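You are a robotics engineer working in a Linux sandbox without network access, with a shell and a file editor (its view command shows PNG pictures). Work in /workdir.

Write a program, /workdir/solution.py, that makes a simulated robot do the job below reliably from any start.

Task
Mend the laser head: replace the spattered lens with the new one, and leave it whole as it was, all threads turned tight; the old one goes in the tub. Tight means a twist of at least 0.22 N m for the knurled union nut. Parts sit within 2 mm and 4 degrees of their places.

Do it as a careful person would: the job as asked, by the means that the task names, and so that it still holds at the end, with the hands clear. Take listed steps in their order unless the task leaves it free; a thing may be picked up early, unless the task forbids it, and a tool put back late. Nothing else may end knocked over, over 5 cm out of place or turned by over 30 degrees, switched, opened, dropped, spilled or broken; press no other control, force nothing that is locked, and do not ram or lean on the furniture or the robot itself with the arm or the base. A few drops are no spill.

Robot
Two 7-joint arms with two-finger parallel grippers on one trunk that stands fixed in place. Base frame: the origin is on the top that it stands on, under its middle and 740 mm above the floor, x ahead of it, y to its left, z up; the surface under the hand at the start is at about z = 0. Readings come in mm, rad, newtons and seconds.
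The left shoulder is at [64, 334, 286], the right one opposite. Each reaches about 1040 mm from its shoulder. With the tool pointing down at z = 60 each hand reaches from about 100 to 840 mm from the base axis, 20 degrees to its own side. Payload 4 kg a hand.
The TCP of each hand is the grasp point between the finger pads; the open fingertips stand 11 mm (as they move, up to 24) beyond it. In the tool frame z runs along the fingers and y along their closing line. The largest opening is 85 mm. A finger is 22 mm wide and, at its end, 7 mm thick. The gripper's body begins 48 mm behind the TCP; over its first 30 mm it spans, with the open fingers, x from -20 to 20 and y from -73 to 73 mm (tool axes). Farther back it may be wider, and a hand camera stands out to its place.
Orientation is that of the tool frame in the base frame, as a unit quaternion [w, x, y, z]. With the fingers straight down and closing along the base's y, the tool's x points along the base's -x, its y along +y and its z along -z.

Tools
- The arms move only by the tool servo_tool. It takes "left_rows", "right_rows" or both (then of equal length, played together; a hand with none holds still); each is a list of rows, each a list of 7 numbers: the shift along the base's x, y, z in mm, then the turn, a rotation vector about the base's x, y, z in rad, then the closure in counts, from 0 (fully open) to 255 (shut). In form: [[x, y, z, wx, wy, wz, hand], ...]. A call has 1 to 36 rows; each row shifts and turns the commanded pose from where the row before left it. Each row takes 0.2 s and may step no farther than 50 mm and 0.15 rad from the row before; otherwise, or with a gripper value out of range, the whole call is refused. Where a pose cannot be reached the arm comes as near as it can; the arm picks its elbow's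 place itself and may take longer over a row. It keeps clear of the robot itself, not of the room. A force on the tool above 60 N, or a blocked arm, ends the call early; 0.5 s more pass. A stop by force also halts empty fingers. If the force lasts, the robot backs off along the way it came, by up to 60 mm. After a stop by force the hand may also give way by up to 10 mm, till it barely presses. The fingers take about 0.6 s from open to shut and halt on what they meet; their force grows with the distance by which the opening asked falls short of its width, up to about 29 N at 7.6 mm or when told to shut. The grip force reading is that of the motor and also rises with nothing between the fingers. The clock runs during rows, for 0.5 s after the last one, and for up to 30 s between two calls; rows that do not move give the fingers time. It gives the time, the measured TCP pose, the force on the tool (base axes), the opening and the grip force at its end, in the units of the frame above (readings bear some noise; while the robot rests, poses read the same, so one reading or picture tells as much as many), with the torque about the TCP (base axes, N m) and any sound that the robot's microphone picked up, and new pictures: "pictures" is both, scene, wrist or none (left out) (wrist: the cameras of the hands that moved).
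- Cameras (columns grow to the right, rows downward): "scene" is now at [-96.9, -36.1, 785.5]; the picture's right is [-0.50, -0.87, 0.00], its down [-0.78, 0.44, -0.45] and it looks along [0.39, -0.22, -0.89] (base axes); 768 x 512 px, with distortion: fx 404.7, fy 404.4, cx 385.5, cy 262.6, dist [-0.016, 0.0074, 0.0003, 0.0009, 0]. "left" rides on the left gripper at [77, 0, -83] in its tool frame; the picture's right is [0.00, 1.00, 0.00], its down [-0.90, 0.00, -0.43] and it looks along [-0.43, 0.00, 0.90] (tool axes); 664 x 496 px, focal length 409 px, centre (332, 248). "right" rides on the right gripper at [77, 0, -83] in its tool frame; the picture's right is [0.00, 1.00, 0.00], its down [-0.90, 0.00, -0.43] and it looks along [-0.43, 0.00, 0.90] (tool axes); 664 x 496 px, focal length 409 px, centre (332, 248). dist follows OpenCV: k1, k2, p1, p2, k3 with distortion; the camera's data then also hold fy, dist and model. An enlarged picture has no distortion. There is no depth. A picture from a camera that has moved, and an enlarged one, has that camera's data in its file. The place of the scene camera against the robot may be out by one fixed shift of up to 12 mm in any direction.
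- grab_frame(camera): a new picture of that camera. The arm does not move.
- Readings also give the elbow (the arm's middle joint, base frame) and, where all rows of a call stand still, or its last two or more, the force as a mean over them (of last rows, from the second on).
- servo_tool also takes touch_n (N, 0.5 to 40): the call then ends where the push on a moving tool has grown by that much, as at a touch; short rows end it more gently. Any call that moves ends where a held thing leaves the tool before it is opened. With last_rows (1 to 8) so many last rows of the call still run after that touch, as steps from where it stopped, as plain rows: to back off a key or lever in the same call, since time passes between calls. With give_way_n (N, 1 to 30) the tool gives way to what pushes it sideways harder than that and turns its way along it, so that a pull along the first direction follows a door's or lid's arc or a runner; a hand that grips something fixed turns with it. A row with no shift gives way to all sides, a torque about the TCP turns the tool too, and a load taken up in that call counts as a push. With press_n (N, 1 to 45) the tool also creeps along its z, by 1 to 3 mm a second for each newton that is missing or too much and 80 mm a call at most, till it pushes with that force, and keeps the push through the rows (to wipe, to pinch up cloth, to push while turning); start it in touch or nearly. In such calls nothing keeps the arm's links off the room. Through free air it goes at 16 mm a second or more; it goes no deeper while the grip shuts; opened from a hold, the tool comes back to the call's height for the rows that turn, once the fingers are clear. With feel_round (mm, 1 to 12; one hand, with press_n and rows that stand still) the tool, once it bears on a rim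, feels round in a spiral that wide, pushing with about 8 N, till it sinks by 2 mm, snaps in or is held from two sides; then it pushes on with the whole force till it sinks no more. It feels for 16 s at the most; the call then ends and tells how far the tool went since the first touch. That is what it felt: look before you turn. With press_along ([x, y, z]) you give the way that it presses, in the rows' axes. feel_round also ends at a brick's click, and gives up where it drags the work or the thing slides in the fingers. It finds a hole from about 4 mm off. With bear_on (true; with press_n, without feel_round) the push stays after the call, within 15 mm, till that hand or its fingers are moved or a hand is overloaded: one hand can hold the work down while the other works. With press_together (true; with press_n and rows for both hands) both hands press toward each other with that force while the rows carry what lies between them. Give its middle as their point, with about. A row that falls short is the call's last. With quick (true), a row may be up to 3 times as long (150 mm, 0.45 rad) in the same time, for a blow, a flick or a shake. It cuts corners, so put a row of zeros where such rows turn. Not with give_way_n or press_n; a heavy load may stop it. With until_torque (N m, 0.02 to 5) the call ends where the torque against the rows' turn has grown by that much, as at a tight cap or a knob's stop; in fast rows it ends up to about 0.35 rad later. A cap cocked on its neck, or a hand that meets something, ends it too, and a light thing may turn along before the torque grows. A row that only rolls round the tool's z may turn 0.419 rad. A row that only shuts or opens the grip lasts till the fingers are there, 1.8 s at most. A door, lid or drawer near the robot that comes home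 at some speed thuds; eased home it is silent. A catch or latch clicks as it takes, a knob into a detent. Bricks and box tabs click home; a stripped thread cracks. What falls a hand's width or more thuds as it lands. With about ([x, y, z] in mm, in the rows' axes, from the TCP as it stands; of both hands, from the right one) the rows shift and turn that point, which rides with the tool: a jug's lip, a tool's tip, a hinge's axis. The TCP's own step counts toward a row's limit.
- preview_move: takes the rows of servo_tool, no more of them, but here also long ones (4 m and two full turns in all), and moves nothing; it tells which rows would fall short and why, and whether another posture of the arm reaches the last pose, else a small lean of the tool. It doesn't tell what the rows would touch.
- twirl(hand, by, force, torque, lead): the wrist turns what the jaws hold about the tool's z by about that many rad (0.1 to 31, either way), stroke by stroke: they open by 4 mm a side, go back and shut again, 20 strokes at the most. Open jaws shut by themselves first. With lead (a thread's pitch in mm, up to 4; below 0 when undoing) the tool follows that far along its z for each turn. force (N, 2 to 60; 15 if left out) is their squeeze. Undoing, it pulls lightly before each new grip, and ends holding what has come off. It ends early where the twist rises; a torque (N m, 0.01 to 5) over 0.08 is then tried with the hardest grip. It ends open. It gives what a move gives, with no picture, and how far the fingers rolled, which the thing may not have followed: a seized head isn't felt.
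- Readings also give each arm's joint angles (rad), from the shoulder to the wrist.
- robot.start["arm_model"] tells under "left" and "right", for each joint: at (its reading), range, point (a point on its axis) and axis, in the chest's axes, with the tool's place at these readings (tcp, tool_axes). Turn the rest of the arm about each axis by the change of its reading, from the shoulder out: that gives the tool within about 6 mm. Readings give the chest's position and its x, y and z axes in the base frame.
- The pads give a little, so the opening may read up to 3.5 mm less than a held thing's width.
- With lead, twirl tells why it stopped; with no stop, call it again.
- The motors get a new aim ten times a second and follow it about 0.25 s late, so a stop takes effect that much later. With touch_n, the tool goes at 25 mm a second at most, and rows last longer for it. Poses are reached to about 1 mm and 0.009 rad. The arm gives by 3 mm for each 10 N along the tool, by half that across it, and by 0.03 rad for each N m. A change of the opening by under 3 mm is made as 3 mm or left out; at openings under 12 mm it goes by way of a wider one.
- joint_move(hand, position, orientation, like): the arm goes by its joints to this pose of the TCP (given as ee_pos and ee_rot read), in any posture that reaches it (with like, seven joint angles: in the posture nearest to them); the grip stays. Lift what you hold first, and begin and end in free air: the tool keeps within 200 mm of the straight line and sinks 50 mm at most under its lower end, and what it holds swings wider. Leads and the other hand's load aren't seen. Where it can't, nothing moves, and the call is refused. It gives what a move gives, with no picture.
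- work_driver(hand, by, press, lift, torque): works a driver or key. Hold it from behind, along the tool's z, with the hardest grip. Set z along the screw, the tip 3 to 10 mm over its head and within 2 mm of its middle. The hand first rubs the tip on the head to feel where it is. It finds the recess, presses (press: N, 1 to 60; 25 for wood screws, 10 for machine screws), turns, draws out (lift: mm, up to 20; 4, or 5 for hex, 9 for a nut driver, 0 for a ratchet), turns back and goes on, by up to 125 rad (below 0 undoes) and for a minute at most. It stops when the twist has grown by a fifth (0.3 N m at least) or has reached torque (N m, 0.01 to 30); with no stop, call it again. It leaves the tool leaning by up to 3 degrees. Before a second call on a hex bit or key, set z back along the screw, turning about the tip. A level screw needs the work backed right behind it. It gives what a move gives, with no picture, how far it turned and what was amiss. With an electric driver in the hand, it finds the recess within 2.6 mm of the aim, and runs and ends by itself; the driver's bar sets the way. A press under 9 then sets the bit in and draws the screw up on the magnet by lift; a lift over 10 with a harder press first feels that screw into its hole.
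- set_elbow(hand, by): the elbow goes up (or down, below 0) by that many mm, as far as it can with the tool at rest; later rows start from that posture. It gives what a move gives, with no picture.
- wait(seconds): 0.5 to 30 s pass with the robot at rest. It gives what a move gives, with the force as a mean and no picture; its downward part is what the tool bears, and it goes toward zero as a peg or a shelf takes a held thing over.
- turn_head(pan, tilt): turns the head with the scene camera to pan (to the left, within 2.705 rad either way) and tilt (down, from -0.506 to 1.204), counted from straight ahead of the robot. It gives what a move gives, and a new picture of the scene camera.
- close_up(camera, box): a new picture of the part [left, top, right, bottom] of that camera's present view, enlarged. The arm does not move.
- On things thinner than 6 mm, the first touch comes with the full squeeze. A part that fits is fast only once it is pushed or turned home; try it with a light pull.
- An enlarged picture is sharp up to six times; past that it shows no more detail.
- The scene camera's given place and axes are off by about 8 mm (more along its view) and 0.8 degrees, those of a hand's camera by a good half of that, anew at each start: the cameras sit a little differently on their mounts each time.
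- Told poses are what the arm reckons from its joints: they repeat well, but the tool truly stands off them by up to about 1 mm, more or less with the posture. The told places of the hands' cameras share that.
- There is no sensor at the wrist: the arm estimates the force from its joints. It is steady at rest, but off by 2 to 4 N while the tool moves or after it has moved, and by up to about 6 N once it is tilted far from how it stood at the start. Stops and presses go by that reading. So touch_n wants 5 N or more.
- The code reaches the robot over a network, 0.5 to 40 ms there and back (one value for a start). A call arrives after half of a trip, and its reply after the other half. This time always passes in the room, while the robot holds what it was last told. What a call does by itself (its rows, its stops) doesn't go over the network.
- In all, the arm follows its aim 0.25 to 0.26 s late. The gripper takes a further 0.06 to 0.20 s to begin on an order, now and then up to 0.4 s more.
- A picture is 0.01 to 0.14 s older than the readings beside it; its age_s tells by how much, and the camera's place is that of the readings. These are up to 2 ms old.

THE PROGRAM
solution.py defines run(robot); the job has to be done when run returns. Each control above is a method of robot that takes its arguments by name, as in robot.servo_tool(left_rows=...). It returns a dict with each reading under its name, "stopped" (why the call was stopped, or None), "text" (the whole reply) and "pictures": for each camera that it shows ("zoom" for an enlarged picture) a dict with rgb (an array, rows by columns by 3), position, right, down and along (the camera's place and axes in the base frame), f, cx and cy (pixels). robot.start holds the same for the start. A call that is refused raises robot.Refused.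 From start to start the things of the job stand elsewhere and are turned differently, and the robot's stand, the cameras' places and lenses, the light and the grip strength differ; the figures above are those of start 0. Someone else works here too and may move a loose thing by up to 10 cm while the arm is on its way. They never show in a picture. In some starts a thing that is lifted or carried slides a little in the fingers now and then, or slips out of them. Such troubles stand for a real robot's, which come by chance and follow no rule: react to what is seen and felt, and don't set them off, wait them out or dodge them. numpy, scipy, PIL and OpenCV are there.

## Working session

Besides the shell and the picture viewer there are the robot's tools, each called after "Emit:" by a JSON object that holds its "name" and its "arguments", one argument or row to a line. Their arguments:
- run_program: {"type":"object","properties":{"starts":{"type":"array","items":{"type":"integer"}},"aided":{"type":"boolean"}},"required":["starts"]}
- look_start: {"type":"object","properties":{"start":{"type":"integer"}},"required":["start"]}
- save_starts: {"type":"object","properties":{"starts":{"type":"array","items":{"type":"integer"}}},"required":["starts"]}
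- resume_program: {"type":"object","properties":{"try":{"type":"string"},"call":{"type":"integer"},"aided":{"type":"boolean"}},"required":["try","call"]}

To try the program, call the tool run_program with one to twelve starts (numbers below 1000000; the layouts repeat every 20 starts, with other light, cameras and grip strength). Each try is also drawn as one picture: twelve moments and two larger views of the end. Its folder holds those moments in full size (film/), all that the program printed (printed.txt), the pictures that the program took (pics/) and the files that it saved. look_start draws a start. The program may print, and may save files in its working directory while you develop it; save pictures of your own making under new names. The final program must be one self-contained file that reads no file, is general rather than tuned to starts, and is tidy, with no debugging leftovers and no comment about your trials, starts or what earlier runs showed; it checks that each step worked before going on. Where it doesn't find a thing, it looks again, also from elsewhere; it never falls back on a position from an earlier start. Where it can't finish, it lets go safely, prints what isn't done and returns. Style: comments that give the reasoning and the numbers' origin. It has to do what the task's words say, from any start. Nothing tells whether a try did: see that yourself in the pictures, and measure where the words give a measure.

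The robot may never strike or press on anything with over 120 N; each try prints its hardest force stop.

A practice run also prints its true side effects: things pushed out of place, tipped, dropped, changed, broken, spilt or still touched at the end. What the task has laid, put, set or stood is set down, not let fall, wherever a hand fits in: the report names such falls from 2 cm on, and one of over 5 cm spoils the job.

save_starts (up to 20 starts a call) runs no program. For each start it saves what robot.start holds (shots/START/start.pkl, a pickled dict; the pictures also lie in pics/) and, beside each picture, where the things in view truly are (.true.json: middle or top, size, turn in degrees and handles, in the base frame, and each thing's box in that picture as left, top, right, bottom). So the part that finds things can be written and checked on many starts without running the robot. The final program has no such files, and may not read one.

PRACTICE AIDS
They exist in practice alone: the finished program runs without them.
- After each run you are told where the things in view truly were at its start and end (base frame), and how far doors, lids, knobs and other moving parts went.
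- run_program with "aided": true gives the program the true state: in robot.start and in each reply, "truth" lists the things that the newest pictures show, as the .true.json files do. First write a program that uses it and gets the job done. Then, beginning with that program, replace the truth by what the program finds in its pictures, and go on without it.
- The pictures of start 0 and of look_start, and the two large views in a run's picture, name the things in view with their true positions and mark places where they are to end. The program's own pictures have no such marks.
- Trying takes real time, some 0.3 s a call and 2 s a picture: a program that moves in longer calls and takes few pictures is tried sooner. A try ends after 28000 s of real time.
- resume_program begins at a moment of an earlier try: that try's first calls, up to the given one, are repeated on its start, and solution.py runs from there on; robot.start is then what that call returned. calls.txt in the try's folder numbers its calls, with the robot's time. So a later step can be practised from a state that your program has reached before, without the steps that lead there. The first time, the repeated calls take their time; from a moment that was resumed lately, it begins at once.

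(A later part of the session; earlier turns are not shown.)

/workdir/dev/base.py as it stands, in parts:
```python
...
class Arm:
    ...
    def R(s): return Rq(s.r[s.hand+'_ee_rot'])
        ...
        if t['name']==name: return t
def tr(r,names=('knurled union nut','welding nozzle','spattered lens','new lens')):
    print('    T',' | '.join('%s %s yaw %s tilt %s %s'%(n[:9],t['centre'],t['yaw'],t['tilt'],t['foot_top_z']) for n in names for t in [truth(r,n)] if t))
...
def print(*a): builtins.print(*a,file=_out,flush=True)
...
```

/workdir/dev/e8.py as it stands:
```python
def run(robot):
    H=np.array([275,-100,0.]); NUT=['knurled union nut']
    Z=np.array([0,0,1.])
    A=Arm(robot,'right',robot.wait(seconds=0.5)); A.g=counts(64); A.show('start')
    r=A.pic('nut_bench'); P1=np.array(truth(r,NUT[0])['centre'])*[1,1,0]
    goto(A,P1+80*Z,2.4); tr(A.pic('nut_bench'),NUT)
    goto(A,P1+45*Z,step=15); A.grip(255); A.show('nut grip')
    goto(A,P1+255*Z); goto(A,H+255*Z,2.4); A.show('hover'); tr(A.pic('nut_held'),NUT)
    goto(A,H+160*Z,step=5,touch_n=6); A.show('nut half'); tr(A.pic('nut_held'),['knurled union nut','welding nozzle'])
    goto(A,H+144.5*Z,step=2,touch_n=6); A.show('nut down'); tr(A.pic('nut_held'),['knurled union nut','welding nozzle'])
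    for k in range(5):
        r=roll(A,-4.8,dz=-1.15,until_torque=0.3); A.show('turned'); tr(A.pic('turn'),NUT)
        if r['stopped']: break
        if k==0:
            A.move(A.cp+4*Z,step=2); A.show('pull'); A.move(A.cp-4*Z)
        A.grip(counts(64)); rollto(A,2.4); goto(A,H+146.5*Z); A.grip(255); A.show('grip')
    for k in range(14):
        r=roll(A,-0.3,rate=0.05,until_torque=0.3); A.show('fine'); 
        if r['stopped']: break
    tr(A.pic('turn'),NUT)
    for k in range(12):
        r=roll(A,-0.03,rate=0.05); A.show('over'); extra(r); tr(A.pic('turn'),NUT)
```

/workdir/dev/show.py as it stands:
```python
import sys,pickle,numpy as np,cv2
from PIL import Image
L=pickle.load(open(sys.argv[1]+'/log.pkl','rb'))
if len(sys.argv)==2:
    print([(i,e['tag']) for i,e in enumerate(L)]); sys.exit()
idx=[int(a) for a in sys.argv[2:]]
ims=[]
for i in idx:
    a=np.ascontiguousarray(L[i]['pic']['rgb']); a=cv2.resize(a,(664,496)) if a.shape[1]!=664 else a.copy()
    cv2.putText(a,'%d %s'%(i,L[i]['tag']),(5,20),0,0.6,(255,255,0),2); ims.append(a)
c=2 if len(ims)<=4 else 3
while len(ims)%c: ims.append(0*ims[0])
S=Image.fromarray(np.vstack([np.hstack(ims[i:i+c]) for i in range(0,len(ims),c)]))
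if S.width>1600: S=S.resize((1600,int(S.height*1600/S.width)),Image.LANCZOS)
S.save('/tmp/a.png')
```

```bash
cd /workdir; cat $(ls -d runs/* | tail -1)/out.txt | sed 's/knurled u/nut/; s/welding n/noz/; s/spattered/old/' | grep -v "^    \[\]" | cut -c1-200
```

```text
start t 182.7 p [399.1, -200.3, 197.3] e [0. 0. 0.] er [0 0 0] F [-0.6, 0.6, 0.2] T [0.03, -0.08, -0.02] gap 63.9 gf 0.1 j7 1.216  
    T nut [400.0, -200.0, 18.0] yaw 111.0 tilt 0 [0.0, 35.0]
nut grip t 186.6 p [400.3, -200.2, 44.8] e [ 0.2 -0.3 -0.1] er [-1  4  0] F [0.4, -0.4, 1.0] T [0.12, 0.16, -0.12] gap 54.1 gf 28.4 j7 1.115  
hover t 189.6 p [275.5, -99.8, 254.3] e [ 0.4  0.1 -0.5] er [-4  4  3] F [1.0, 0.7, 0.8] T [-0.06, 0.18, -0.1] gap 54.1 gf 28.7 j7 1.292  
    T nut [274.0, -100.0, 227.0] yaw 138.0 tilt 0 [209.0, 244.0]
nut half t 193.9 p [275.2, -99.8, 159.3] e [ 0.1  0.1 -0.5] er [-4  4  1] F [0.0, -0.2, 0.6] T [0.0, 0.1, -0.07] gap 54.1 gf 29.3 j7 1.189  
    T nut [275.0, -100.0, 132.0] yaw 137.0 tilt 0 [114.0, 149.0] | noz [400.0, -336.0, 42.0] yaw -93.0 tilt 0 [0.0, 84.0]
nut down t 196.4 p [275.7, -99.5, 147.4] e [0. 0. 0.] er [0 0 0] F [1.3, 0.6, 1.8] T [0.0, 0.12, -0.09] gap 54.1 gf 28.8 j7 1.171  stopped in row 8 (right hand): the force on the tool changed by as mu
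    T nut [275.0, -100.0, 120.0] yaw 137.0 tilt 0 [102.0, 137.0] | noz [400.0, -336.0, 42.0] yaw -93.0 tilt 0 [0.0, 84.0]
turned t 200.2 p [275.0, -99.4, 146.2] e [-0.7  0.1 -0.1] er [ 8 -4 -1] F [-4.9, -3.3, -1.5] T [0.17, 0.1, -0.08] gap 54.1 gf 28.4 j7 -1.349  
    T nut [275.0, -100.0, 119.0] yaw -138.0 tilt 0 [101.0, 136.0]
pull t 201.1 p [275.0, -99.4, 146.3] e [-0.7  0.1 -4. ] er [ 8 -1 -1] F [-2.5, 0.5, -12.6] T [0.24, 0.06, -0.12] gap 54.1 gf 27.9 j7 -1.349  
grip t 209.5 p [274.6, -99.9, 146.4] e [-0.4  0.1 -0.1] er [ 2 -2 -1] F [1.7, 1.9, -0.1] T [0.1, 0.06, -0.16] gap 53.1 gf 28.3 j7 1.34  
turned t 215.1 p [275.1, -100.0, 145.5] e [0.1 0.  0.1] er [ 4 -2 -2] F [-0.1, -1.5, 0.9] T [0.27, -0.17, 0.05] gap 53.1 gf 27.8 j7 -1.33  
    T nut [275.0, -100.0, 118.0] yaw -55.0 tilt 0 [100.0, 135.0]
grip t 222.2 p [274.8, -99.8, 146.6] e [-0.2  0.2  0.1] er [ 6 -4 -1] F [1.8, 2.2, 0.2] T [0.2, 0.0, -0.08] gap 53.6 gf 28.7 j7 1.361  
turned t 226.1 p [275.3, -100.3, 144.9] e [ 0.3 -0.3 -0.5] er [ 5 -4 -2] F [1.4, -1.9, 0.3] T [0.23, 0.0, -0.07] gap 52.9 gf 27.8 j7 -1.375  
    T nut [275.0, -100.0, 116.0] yaw 34.0 tilt 0 [99.0, 134.0]
grip t 233.3 p [274.6, -99.9, 148.0] e [-0.4  0.1  1.5] er [ 4  2 -1] F [-3.2, -0.4, 5.7] T [0.19, -0.04, 0.07] gap 52.4 gf 28.4 j7 1.365  
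turned t 237.2 p [275.1, -100.0, 147.5] e [0.1 0.  2.1] er [ 8 -7  1] F [-0.1, 0.9, 4.3] T [0.22, 0.06, -0.04] gap 52.4 gf 28.2 j7 -1.379  
    T nut [275.0, -100.0, 115.0] yaw 119.0 tilt 0 [98.0, 133.0]
grip t 244.6 p [275.0, -100.1, 147.4] e [ 0.  -0.1  0.9] er [ 0 -6  3] F [0.7, 0.5, 2.7] T [0.31, -0.01, -0.04] gap 52.0 gf 28.4 j7 1.337  
turned t 248.4 p [275.3, -99.6, 146.8] e [0.3 0.4 1.4] er [11 -4 -1] F [-1.3, 0.4, 4.4] T [0.17, -0.08, -0.15] gap 52.0 gf 28.0 j7 -1.335  
    T nut [275.0, -100.0, 114.0] yaw -157.0 tilt 0 [97.0, 132.0]
grip t 255.9 p [275.1, -99.8, 146.6] e [0.1 0.2 0.1] er [ 6 -2 -3] F [0.5, 2.4, 0.7] T [-0.05, -0.21, -0.1] gap 51.3 gf 28.4 j7 1.353  
fine t 257.6 p [275.1, -100.1, 146.5] e [ 0.1 -0.1  0. ] er [ 4 -2  2] F [-0.8, 0.8, 1.2] T [0.1, -0.2, -0.07] gap 51.3 gf 28.7 j7 1.119  
fine t 259.3 p [275.0, -100.3, 146.4] e [ 0.  -0.3 -0.1] er [ 3 -2 -1] F [-0.2, -1.9, 0.9] T [0.37, -0.02, -0.09] gap 51.3 gf 28.6 j7 0.888  
fine t 261.5 p [274.8, -100.6, 146.4] e [-0.2 -0.6 -0.1] er [ 3 -2 10] F [0.3, -1.1, 0.1] T [0.16, 0.11, 0.13] gap 51.3 gf 28.2 j7 0.658  
fine t 263.6 p [274.5, -100.9, 146.3] e [0. 0. 0.] er [0 0 0] F [-1.0, -1.1, 0.4] T [0.21, -0.16, -0.21] gap 51.3 gf 28.5 j7 0.478  stopped in row 6 (right hand): the torque grew by the amount asked; 
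    T nut [275.0, -100.0, 114.0] yaw 138.0 tilt 0 [96.0, 131.0]
over t 264.3 p [274.5, -100.9, 146.4] e [0.  0.  0.1] er [ 0  0 14] F [0.7, -0.4, 0.6] T [0.07, 0.01, 0.3] gap 51.3 gf 28.9 j7 0.469  
    ["right joints allow a turn about the tool's z of: [5.76, -3.316]"]
    T nut [275.0, -100.0, 114.0] yaw 137.0 tilt 0 [96.0, 131.0]
over t 265.1 p [274.5, -100.9, 146.4] e [0.  0.  0.1] er [ 0  0 28] F [0.4, -0.2, 0.7] T [0.11, 0.05, 0.67] gap 51.3 gf 28.3 j7 0.456  
    ["right joints allow a turn about the tool's z of: [5.76, -3.316]"]
    T nut [275.0, -100.0, 114.0] yaw 136.0 tilt 0 [96.0, 131.0]
over t 265.9 p [274.3, -100.3, 146.3] e [-0.2  0.6  0. ] er [ 3  1 27] F [1.4, -0.5, 0.9] T [0.3, 0.34, 0.62] gap 51.5 gf 28.5 j7 0.435  
    ["right joints allow a turn about the tool's z of: [4.189, -3.316]"]
    T nut [275.0, -100.0, 114.0] yaw 136.0 tilt 0 [96.0, 131.0]
over t 266.6 p [274.6, -100.9, 146.3] e [0.1 0.  0. ] er [ 2  3 17] F [-0.2, -2.3, 1.5] T [0.33, 0.12, 0.56] gap 52.0 gf 28.8 j7 0.407  
    ["right joints allow a turn about the tool's z of: [4.189, -3.316]"]
    T nut [275.0, -100.0, 114.0] yaw 137.0 tilt 0 [96.0, 131.0]
over t 267.4 p [274.5, -100.6, 146.3] e [0.  0.3 0. ] er [ 1  2 21] F [-0.8, -0.4, 0.7] T [0.05, 0.05, 0.67] gap 52.0 gf 29.1 j7 0.387  
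    ["right joints allow a turn about the tool's z of: [4.189, -3.491]"]
    T nut [275.0, -100.0, 114.0] yaw 137.0 tilt 0 [96.0, 131.0]
over t 268.1 p [274.5, -100.8, 146.2] e [ 0.   0.1 -0.1] er [ 1  2 19] F [0.1, -0.6, 0.6] T [0.15, 0.07, 0.39] gap 52.0 gf 28.8 j7 0.363  
    ["right joints allow a turn about the tool's z of: [4.189, -3.491]"]
    T nut [275.0, -100.0, 114.0] yaw 137.0 tilt 0 [96.0, 131.0]
over t 268.9 p [274.4, -100.6, 146.2] e [-0.1  0.3 -0.1] er [ 0  3 20] F [-0.9, -0.3, 1.3] T [0.22, -0.03, 0.33] gap 52.4 gf 29.1 j7 0.342  
    ["right joints allow a turn about the tool's z of: [5.585, -3.491]"]
    T nut [275.0, -100.0, 114.0] yaw 137.0 tilt 0 [96.0, 131.0]
over t 269.6 p [274.3, -100.4, 146.2] e [-0.2  0.5 -0.1] er [ 1  2 19] F [-0.8, -0.8, 0.7] T [0.31, 0.04, 0.61] gap 52.4 gf 28.7 j7 0.319  
    ["right joints allow a turn about the tool's z of: [5.585, -3.491]"]
    T nut [275.0, -100.0, 114.0] yaw 137.0 tilt 0 [96.0, 131.0]
over t 270.4 p [274.3, -100.5, 146.1] e [-0.2  0.4 -0.2] er [ 1  2 19] F [0.1, -0.6, 1.7] T [0.14, 0.28, 0.32] gap 52.4 gf 28.8 j7 0.295  
    ["right joints allow a turn about the tool's z of: [4.014, -3.491]"]
    T nut [275.0, -100.0, 114.0] yaw 137.0 tilt 0 [96.0, 131.0]
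over t 271.2 p [274.3, -100.5, 146.1] e [-0.2  0.4 -0.2] er [ 1  2 13] F [-0.3, -0.1, 0.6] T [0.05, 0.0, 0.27] gap 52.4 gf 28.6 j7 0.271  
    ["right joints allow a turn about the tool's z of: [4.014, -3.491]"]
    T nut [275.0, -100.0, 114.0] yaw 137.0 tilt 0 [96.0, 131.0]
over t 271.9 p [274.4, -100.3, 146.2] e [-0.1  0.6 -0.1] er [ 1  2 13] F [0.2, -1.1, 2.4] T [0.2, 0.14, 0.32] gap 52.0 gf 28.6 j7 0.248  
    ["right joints allow a turn about the tool's z of: [4.014, -3.665]"]
    T nut [275.0, -100.0, 114.0] yaw 137.0 tilt 0 [96.0, 131.0]
over t 272.7 p [274.5, -101.0, 146.1] e [ 0.  -0.1 -0.2] er [ 1  5 15] F [-1.7, -0.5, 0.5] T [0.11, 0.29, 0.18] gap 52.0 gf 29.1 j7 0.232  
    ["right joints allow a turn about the tool's z of: [4.014, -3.665]"]
    T nut [275.0, -100.0, 114.0] yaw 137.0 tilt 0 [96.0, 131.0]
```

```bash
cd /workdir && cat > /tmp/c.py <<'EOF'
import pickle,numpy as np
np.set_printoptions(suppress=True,precision=4)
for run in ('008_start0','007_start7'):
    L=pickle.load(open(f'runs/{run}/log.pkl','rb'))
    for e in L[:30:3] if len(L)>10 else L:
        c=e['pic'];R=e['R']
        print(e['tag'],(R.T@(c['position']-e['p'])).round(1),R.T@c['along'],R.T@c['right'],c['f'],c['cx'],c['cy'],c['age_s'])
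EOF
python3 /tmp/c.py; python3 dev/show.py runs/009_start0; python3 dev/show.py runs/009_start0 2 6 8 9 11 12
```

```text
cal [ 77.2  -0.9 -82.3] [-0.4303  0.0003  0.9028] [-0.0004  1.     -0.0005] 409.0 332.0 248.0 0.033
cal [ 78.    0.2 -82.2] [-0.4317  0.0006  0.9021] [-0.0001  1.     -0.0007] 409.0 332.0 248.0 0.026
pull [ 76.   -0.3 -82.2] [-0.4296 -0.0004  0.9031] [0.0017 1.     0.0013] 409.0 332.0 248.0 0.018
nut_held [ 76.3  -0.4 -82.4] [-0.4295 -0.0001  0.9031] [-0.0001  1.      0.    ] 409.0 332.0 248.0 0.016
nut_down [ 75.9   0.1 -82.1] [-0.4305 -0.0003  0.9026] [-0.0009  1.     -0.    ] 409.0 332.0 248.0 0.029
nozzle_on [ 77.3   0.9 -82.2] [-0.4309 -0.0011  0.9024] [-0.0013  1.      0.0006] 409.0 332.0 248.0 0.043
nozzle_held [ 77.3   0.7 -82. ] [-0.4313 -0.0002  0.9021] [-0.0014  0.9999 -0.0005] 409.0 332.0 248.0 0.023
nozzle_held [ 77.4   1.2 -82.1] [-0.4314 -0.002   0.9022] [-0.0014  0.9999  0.0015] 409.0 332.0 248.0 0.033
znozzle [ 77.1   1.  -82.1] [-0.4316 -0.0021  0.9021] [-0.0006  1.0001  0.0021] 893.4 334.2 286.2 0.033
old_held [ 77.1   1.  -81.9] [-0.43   -0.0009  0.9028] [-0.001   1.      0.0003] 409.0 332.0 248.0 0.037
high [ 77.8   0.7 -83. ] [-0.4306 -0.0016  0.9026] [0.0005 1.     0.002 ] 409.0 332.0 248.0 0.021
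cal [ 77.9  -0.6 -82.8] [-0.4303  0.0008  0.9028] [ 0.0012  1.     -0.0003] 409.0 332.0 248.0 0.014
cal [ 76.2  -0.7 -82.8] [-0.4295  0.0012  0.9031] [ 0.001   1.     -0.0008] 409.0 332.0 248.0 0.037
cal [ 76.2   0.3 -83. ] [-0.4294  0.0004  0.9031] [ 0.0008  1.     -0.0001] 409.0 332.0 248.0 0.017
cal [ 77.5   0.9 -83. ] [-0.4305 -0.0009  0.9026] [0.003  1.     0.0024] 409.0 332.0 248.0 0.026
cal [ 75.9  -0.5 -82.8] [-0.4301  0.0005  0.9028] [-0.0004  1.     -0.0007] 409.0 332.0 248.0 0.019
[(0, 'new'), (1, 'new'), (2, 'znew'), (3, 'new_held'), (4, 'new_held'), (5, 'new_held'), (6, 'znew_held'), (7, 'new_in'), (8, 'new_seated'), (9, 'znew_seated'), (10, 'nozzle_bench'), (11, 'nozzle_held'), (12, 'nozzle_in'), (13, 'nozzle_seated'), (14, 'nut_bench'), (15, 'nut_held'), (16, 'nut_held'), (17, 'nut_held'), (18, 'turn'), (19, 'turn')]
```

View /tmp/a.png

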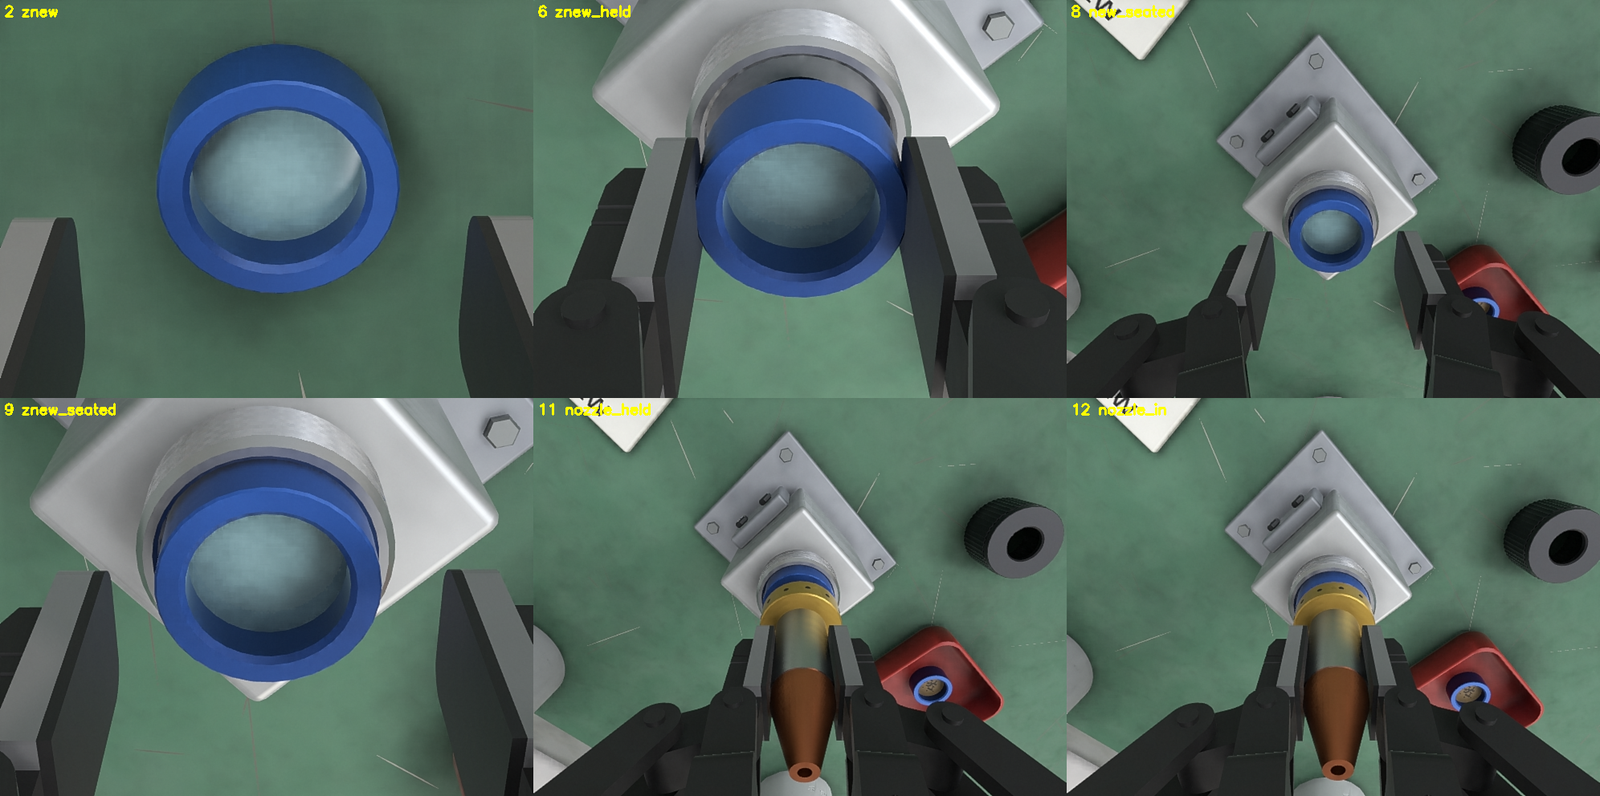

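```bash
cd /workdir && cat > /tmp/c.py <<'EOF'
import pickle,numpy as np,cv2
from scipy.optimize import least_squares
from scipy.spatial.transform import Rotation as Rot
np.set_printoptions(suppress=True,precision=2,linewidth=150)
def tip(c,P):
    d=P-c['position']; z=d@c['along']; u=c['cx']+c['f']*(d@c['right'])/z; v=c['cy']+c['f']*(d@c['down'])/z
    w=int(14*c['f']/z); x0,y0=int(u-w),int(v-w)
    a=c['rgb'][y0:y0+2*w,x0:x0+2*w].astype(np.float32)
    cop=(a[...,0]>1.35*a[...,1])&(a[...,0]>60)
    r=2.0*c['f']/z
    g=a[...,0]
    dog=cv2.GaussianBlur(g,(0,0),r*1.4)-cv2.GaussianBlur(g,(0,0),r*0.6)
    dog*=cv2.GaussianBlur(cop.astype(np.float32),(0,0),r*1.4)
    y,x=np.unravel_index(dog.argmax(),dog.shape)
    yy,xx=np.mgrid[:2*w,:2*w]; m=np.hypot(xx-x,yy-y)<r*1.6
    hi=np.percentile(g[m],85); lo=g[m].min()
    wt=np.clip((hi-g)/(hi-lo)*2-0.5,0,1)*m
    return np.array([x0+(wt*xx).sum()/wt.sum()+.5,y0+(wt*yy).sum()/wt.sum()+.5])
for run,H,idx in (('008_start0',[275,-100,192],range(6)),('007_start0',[275,-100,192],range(6)),('007_start7',[225,100,192],range(6)),('007_start1',[275,50,192],range(6))):
    L=pickle.load(open(f'runs/{run}/log.pkl','rb')); H=np.array(H,float); L=[L[i] for i in idx]
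    U=[tip(e['pic'],H) for e in L]
    print(run)
    for e in L: print('  base diff',e['pic']['position']-e['p']-e['R']@[77,0,-83])
    for mode in ('cam','tcp'):
        def res(x):
            o=[]
            for e,u in zip(L,U):
                c=e['pic']; A=np.array([c['right'],c['down'],c['along']]).T
                pos=c['position'] if mode=='cam' else e['p']+A@np.array([[0,1,0],[-.903,0,-.43],[-.43,0,.903]])@[77,0,-83]
                pos=pos+A@x[:3]; A=A@Rot.from_rotvec(x[3:6]/1000).as_matrix()
                d=A.T@(H+x[6:]-pos); o+=list((np.array([c['cx'],c['cy']])+c['f']*d[:2]/d[2]-u)*d[2]/c['f'])
            return np.r_[np.array(o)/0.2,x[:3]/3,x[3:6]/5,x[8]/0.5]
        s=least_squares(res,np.zeros(9)); print('  ',mode,s.x,'res mm',s.fun[:-7]*0.2)
EOF
python3 /tmp/c.py
```

```text
008_start0
  base diff [ 0.91 -0.22 -0.71]
  base diff [ 0.91  0.23 -0.5 ]
  base diff [ 1.14 -0.36 -0.78]
  base diff [ 1.05 -0.19 -0.81]
  base diff [ 1.18 -0.04 -0.72]
  base diff [ 1.28 -0.04 -0.72]
   cam [-0.91  6.77  3.43 17.22  4.63  1.14  0.45 -1.32  0.1 ] res mm [ 0.1  -0.36 -1.56  1.31  0.34 -2.66  0.79  1.29  0.17  0.24  0.15  0.21]
   tcp [-0.92  6.4   3.48 16.77  5.25  1.32 -0.59 -1.15  0.1 ] res mm [ 0.11 -0.34 -1.42  1.18  0.36 -2.56  0.8   1.37  0.1   0.22  0.05  0.18]
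007_start0
  base diff [ 1.27 -0.41 -0.75]
  base diff [ 1.03 -0.13 -0.74]
  base diff [ 0.76 -0.24 -0.59]
  base diff [ 0.9  -0.47 -0.49]
  base diff [ 0.93 -0.25 -0.83]
  base diff [ 0.63 -0.59 -0.75]
   cam [-1.91 13.16  4.81 46.64 11.25  5.24 -0.53  0.41  0.06] res mm [-0.03 -0.69  1.66 -1.8  -0.05 -0.24 -1.33 -1.41  0.31  4.11 -0.57  0.09]
   tcp [-1.81 12.7   4.75 44.21 10.69  5.02 -1.4   0.77  0.06] res mm [ 0.01 -0.66  1.5  -1.73 -0.11 -0.15 -1.3  -1.36  0.3   3.9  -0.42  0.07]
007_start7
  base diff [-0.8   0.67  0.  ]
  base diff [-0.96  0.43 -0.17]
  base diff [-1.06  0.17 -0.21]
  base diff [-0.7   0.56 -0.  ]
  base diff [-0.9  0.5  0. ]
  base diff [-1.07  0.46 -0.25]
   cam [  1.93   5.58  -1.55 -24.27  11.33   4.35  -1.17   1.85  -0.03] res mm [ 0.17  0.68 -0.75  1.87 -0.69 -2.01  0.01 -0.54  1.21 -1.05  0.05  1.07]
   tcp [  1.95   5.47  -1.67 -25.05  11.69   4.37  -0.37   1.42  -0.03] res mm [ 0.17  0.7  -0.83  1.74 -0.51 -1.89 -0.13 -0.58  1.29 -1.03  0.02  1.08]Traceback (most recent call last):
  File "/tmp/c.py", line 21, in <module>
    U=[tip(e['pic'],H) for e in L]
       ~~~^^^^^^^^^^^^
  File "/tmp/c.py", line 16, in tip
    hi=np.percentile(g[m],85); lo=g[m].min()
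                     ~^^^
IndexError: boolean index did not match indexed array along axis 0; size of axis is 116 but size of corresponding boolean axis is 122
```

```bash
cd /workdir; ls; ls dev runs; cat dev/base.py; echo ------; cat dev/e6.py
```

```text
dev
pics
runs
shots
solution.py
start0
dev:
base.py
e1.py
e2.py
e3.py
e4.py
e5.py
e6.py
e7.py
e8.py
m.py
show.py

runs:
002_start0
003_start0
004_start0
005_start0
006_start0
007_start0
007_start1
007_start12
007_start7
008_start0
009_start0
010_start0
import numpy as np, cv2, json, pickle, time
from scipy.spatial.transform import Rotation as Rot

def Rq(q): return Rot.from_quat([q[1],q[2],q[3],q[0]]).as_matrix()
def qR(R):
    q=Rot.from_matrix(R).as_quat(); return [float(q[3]),float(q[0]),float(q[1]),float(q[2])]
R0=np.diag([-1.,1,-1])
def down(yaw): return Rot.from_rotvec([0,0,yaw]).as_matrix()@R0
LOG=[]
class Arm:
    def __init__(s,robot,hand,r=None):
        s.robot=robot; s.hand=hand; s.r=r or robot.start; s.g=0
        s.cp=s.p; s.cR=s.R
    def upd(s,r):
        if s.hand+'_ee_pos' in r: s.r=r
        return r
    @property
    def p(s): return np.array(s.r[s.hand+'_ee_pos'],float)
    @property
    def R(s): return Rq(s.r[s.hand+'_ee_rot'])
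    def show(s,tag='',j=False):
        r=s.r;h=s.hand
        print(tag,'t',r['time_s'],'p',r[h+'_ee_pos'],'e',np.round(s.p-s.cp,1),'er',np.round(1000*Rot.from_matrix(s.R@s.cR.T).as_rotvec()).astype(int),'F',r[h+'_ft_force'],'T',r[h+'_ft_torque'],'gap',r[h+'_finger_gap'],'gf',r[h+'_finger_force'],'j7',r[h+'_joint angles'] if j else r[h+'_joint angles'][6],r[h+'_elbow'] if j else '',(r['stopped'] or '')[:150])
    def rows(s,p=None,R=None,step=45,rstep=0.14,turn=None):
        d=np.zeros(3) if p is None else np.array(p,float)-s.cp
        w=np.zeros(3) if R is None else Rot.from_matrix(R@s.cR.T).as_rotvec()
        if turn is not None: w=np.array(turn,float)
        n=max(1,int(np.ceil(max(np.linalg.norm(d)/step,np.linalg.norm(w)/rstep))))
        return [[*map(float,d/n),*map(float,w/n),s.g] for _ in range(n)]
    def servo(s,rows,**kw):
        for i in range(0,len(rows),36):
            part=rows[i:i+36]
            r=s.upd(s.robot.servo_tool(**{s.hand+'_rows':part},**kw))
            a=s.cp.copy()
            for row in part:
                s.cp=s.cp+row[:3]; s.cR=Rot.from_rotvec(row[3:6]).as_matrix()@s.cR
            if r['stopped']:
                s.cp=s.p; s.cR=s.R
                break
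            if np.linalg.norm(s.p-s.cp)>8 or np.linalg.norm(Rot.from_matrix(s.R@s.cR.T).as_rotvec())>0.1:
                print('SHORT'); extra(r); s.cp=s.p; s.cR=s.R
            elif np.linalg.norm(r[s.hand+'_ft_force'])<2.5 and np.linalg.norm(s.cp-a)>3: s.cp=s.cp+0.3*(s.p-s.cp)
        return r
    def move(s,p=None,R=None,step=45,rstep=0.14,turn=None,**kw):
        return s.servo(s.rows(p,R,step,rstep,turn),**kw)
    def grip(s,g,n=1,**kw):
        s.g=g
        return s.servo([[0,0,0,0,0,0,g]]*n,**kw)
    def pic(s,tag):
        r=s.robot.grab_frame(camera=s.hand); s.keep(tag,r,s.hand); return r
    def keep(s,tag,r,cam):
        LOG.append(dict(tag=tag,pic=r['pictures'][cam],p=s.p,R=s.R,gap=s.r[s.hand+'_finger_gap'],truth=r.get('truth'),hand=s.hand))
        pickle.dump(LOG,open('log.pkl','wb'))
def truth(r,name):
    for t in r.get('truth',[]):
        if t['name']==name: return t
def tr(r,names=('knurled union nut','welding nozzle','spattered lens','new lens')):
    print('    T',' | '.join('%s %s yaw %s tilt %s %s'%(n[:9],t['centre'],t['yaw'],t['tilt'],t['foot_top_z']) for n in names for t in [truth(r,n)] if t))
def extra(r): print('   ',[l for l in r['text'].split('\n') if not l.startswith(('left_','right_','chest','head','time_s'))])
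def proj(pic,P):
    d=np.asarray(P,float)-pic['position']; z=d@pic['along']
    return np.stack([pic['cx']+pic['f']*(d@pic['right'])/z, pic['cy']+pic['f']*(d@pic['down'])/z],-1)
def camof(A):
    R=A.R
    return dict(position=A.p+R@[77,0,-83],right=R@[0,1,0],down=R@[-0.903,0,-0.43],along=R@[-0.43,0,0.903],f=409,cx=332,cy=248)
def zoom(A,P,rad,tag='zoom'):
    c=camof(A); u=proj(c,P); h=rad*409/((np.asarray(P)-c['position'])@c['along']); w=h*664/496
    box=[max(0,u[0]-w),max(0,u[1]-h),min(664,u[0]+w),min(496,u[1]+h)]
    r=A.robot.close_up(camera=A.hand,box=[int(b) for b in box]); A.keep(tag,r,'zoom'); return r
def roll(A,a,dz=0,rate=0.41,**kw):
    n=int(np.ceil(abs(a)/rate))
    ax=-A.cR[:,2]
    return A.servo([[0,0,dz/n,*map(float,ax*a/n),A.g]]*n,**kw)
import builtins
_out=open('out.txt','w')
def print(*a): builtins.print(*a,file=_out,flush=True)
def wrap(a): return (a+np.pi)%(2*np.pi)-np.pi
def azim(A,p):
    sy=334 if A.hand=='left' else -334
    return np.arctan2(p[1]-sy,p[0]-64)
def psi_now(A):
    x=A.cR[:,0]; a=np.arctan2(x[1],x[0])-azim(A,A.cp)
    j=A.r[A.hand+'_joint angles'][6]*(-1 if A.hand=='left' else 1)
    return j+wrap(a-j)
def goto(A,p,psi=None,step=45,**kw):
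    p=np.array(p,float)
    if psi is None: return A.move(p,step=step,**kw)
    turn=psi-psi_now(A)+wrap(azim(A,p)-azim(A,A.cp))
    Rt=down(azim(A,p)+psi-np.pi)
    d=p-A.cp
    n=max(1,int(np.ceil(max(np.linalg.norm(d)/step,abs(turn)/0.14))))
    from scipy.spatial.transform import Slerp
    res=Rot.from_matrix(Rot.from_rotvec([0,0,-turn]).as_matrix()@Rt@A.cR.T).as_rotvec()
    rows=[];Rp=A.cR
    for k in range(1,n+1):
        Rk=Rot.from_rotvec([0,0,turn*k/n]).as_matrix()@Rot.from_rotvec(res*k/n).as_matrix()@A.cR
        rows.append([*map(float,d/n),*map(float,Rot.from_matrix(Rk@Rp.T).as_rotvec()),A.g]); Rp=Rk
    return A.servo(rows,**kw)
def rollto(A,psi,**kw): return roll(A,psi-psi_now(A),**kw)
def counts(gap): return int(np.clip(round((85-gap)/85*255),0,255))
def ext(gap): return 11+57.15*(np.sqrt(1-(gap/114.3-0.1)**2)-0.765)
------
def run(robot):
    H=np.array(truth(robot.start,'welding nozzle')['centre'])*[1,1,0]; N=np.array(truth(robot.start,'new lens')['centre'])*[1,1,0]
    T=np.array(truth(robot.start,'used tub')['top'])*[1,1,0]
    Z=np.array([0,0,1.])
    side=1 if N[1]>0 else -1
    A=Arm(robot,'left' if side>0 else 'right'); B=Arm(robot,'right' if side>0 else 'left')
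    goto(B,[330,-side*540,430],psi_now(B)*0.7); B.show('B',True)
    goto(A,H+300*Z,2.4*np.sign(psi_now(A))); A.show('A',True); A.pic('cal')
    goto(A,H+215*Z); 
    for psi in (2.4,0.8,-0.8,-2.4):
        rollto(A,psi); A.show('cal',True); A.pic('cal')
    zoom(A,H+150*Z,50,'zcal')
    A.g=counts(64)
    goto(A,H+160*Z); goto(A,H+145.5*Z,step=5,touch_n=10); A.show('at')
    for k in range(8):
        A.grip(255); A.show('grip')
        r=roll(A,4.8,dz=1.15); A.show('turned'); 
        p0=A.p
        r=A.move(A.cp+4*Z,step=2); A.show('pull'); 
        if k>=4: r=A.pic('pull'); tr(r)
        if A.p[2]-p0[2]>3 and abs(A.r[A.hand+'_ft_force'][2])<4 and k>=4: break
        A.move(A.cp-4*Z)
        A.grip(counts(64)); A.show('open')
        rollto(A,-2.4,dz=145.8-A.cp[2]); A.show('back')
    r=goto(A,H+200*Z,step=6); A.show('up'); tr(A.pic('nut_held'))
    r=goto(A,H+256*Z,step=10); A.show('up'); tr(A.pic('nut_held'))
    P1=np.array([400,-200,0.]); P2=np.array([400,-330,0.])
    goto(A,P1+256*Z); A.pic('nut_held'); goto(A,P1+60*Z); A.pic('nut_held')
    goto(A,P1+35*Z,step=3,touch_n=6); A.show('nut down'); tr(A.pic('nut_down'))
    A.grip(counts(70)); goto(A,P1+100*Z); tr(A.pic('nut_bench')); zoom(A,P1+20*Z,45,'znut')
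    goto(A,P1+230*Z); goto(A,H+230*Z,0.); A.show('over nozzle'); tr(A.pic('nozzle_on'))
    goto(A,H+180*Z); A.pic('nozzle_on'); zoom(A,H+115*Z,35,'znozzle')
    A.grip(counts(40)); goto(A,H+158*Z,step=10); A.grip(255); A.show('nozzle grip'); tr(A.pic('nozzle_held'))
    goto(A,H+185*Z,step=6); A.show('up'); tr(A.pic('nozzle_held'))
    goto(A,H+215*Z); tr(A.pic('nozzle_held'))
    goto(A,P2+215*Z); goto(A,P2+62*Z); A.pic('nozzle_held')
    goto(A,P2+40*Z,step=3,touch_n=6); A.show('nozzle down'); tr(A.pic('nozzle_down'))
    A.grip(counts(50)); goto(A,P2+130*Z); tr(A.pic('nozzle_bench')); zoom(A,P2+30*Z,55,'znozzle')
    goto(A,P2+170*Z); goto(A,H+170*Z,0.); A.grip(counts(42))
    goto(A,H+145*Z); tr(A.pic('old')); zoom(A,H+105*Z,32,'zold')
    goto(A,H+120*Z,step=3,touch_n=6); A.show('neck touch')
    A.move(A.cp+2*Z); A.grip(255); A.show('old grip'); tr(A.pic('old_held'))
    goto(A,H+150*Z,step=5); A.show('up'); tr(A.pic('old_held'))
    goto(A,H+170*Z); goto(A,T+170*Z); A.pic('old_held'); goto(A,T+50*Z); A.pic('old_held')
    goto(A,T+20*Z,step=3,touch_n=6); A.show('tub down'); A.grip(counts(48)); goto(A,T+100*Z); tr(A.pic('tub')); zoom(A,T+10*Z,35,'zold')
    goto(A,T+170*Z); goto(A,H+170*Z,0.); goto(A,H+135*Z); A.pic('seat'); zoom(A,H+102*Z,32,'zseat')
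    goto(A,H+170*Z); goto(A,N+170*Z,-2.0); r=A.pic('new'); tr(r); N=np.array(truth(r,'new lens')['centre'])*[1,1,0]
    goto(A,N+60*Z); r=A.pic('new'); tr(r); zoom(A,N+8*Z,30,'znew'); N=np.array(truth(r,'new lens')['centre'])*[1,1,0]
    goto(A,N+31*Z,step=8,touch_n=8); A.grip(255); A.show('new grip'); tr(A.pic('new_held'))
    goto(A,N+170*Z); goto(A,H+170*Z,0.); tr(A.pic('new_held')); goto(A,H+145*Z); A.show('hover'); tr(A.pic('new_held'))
```

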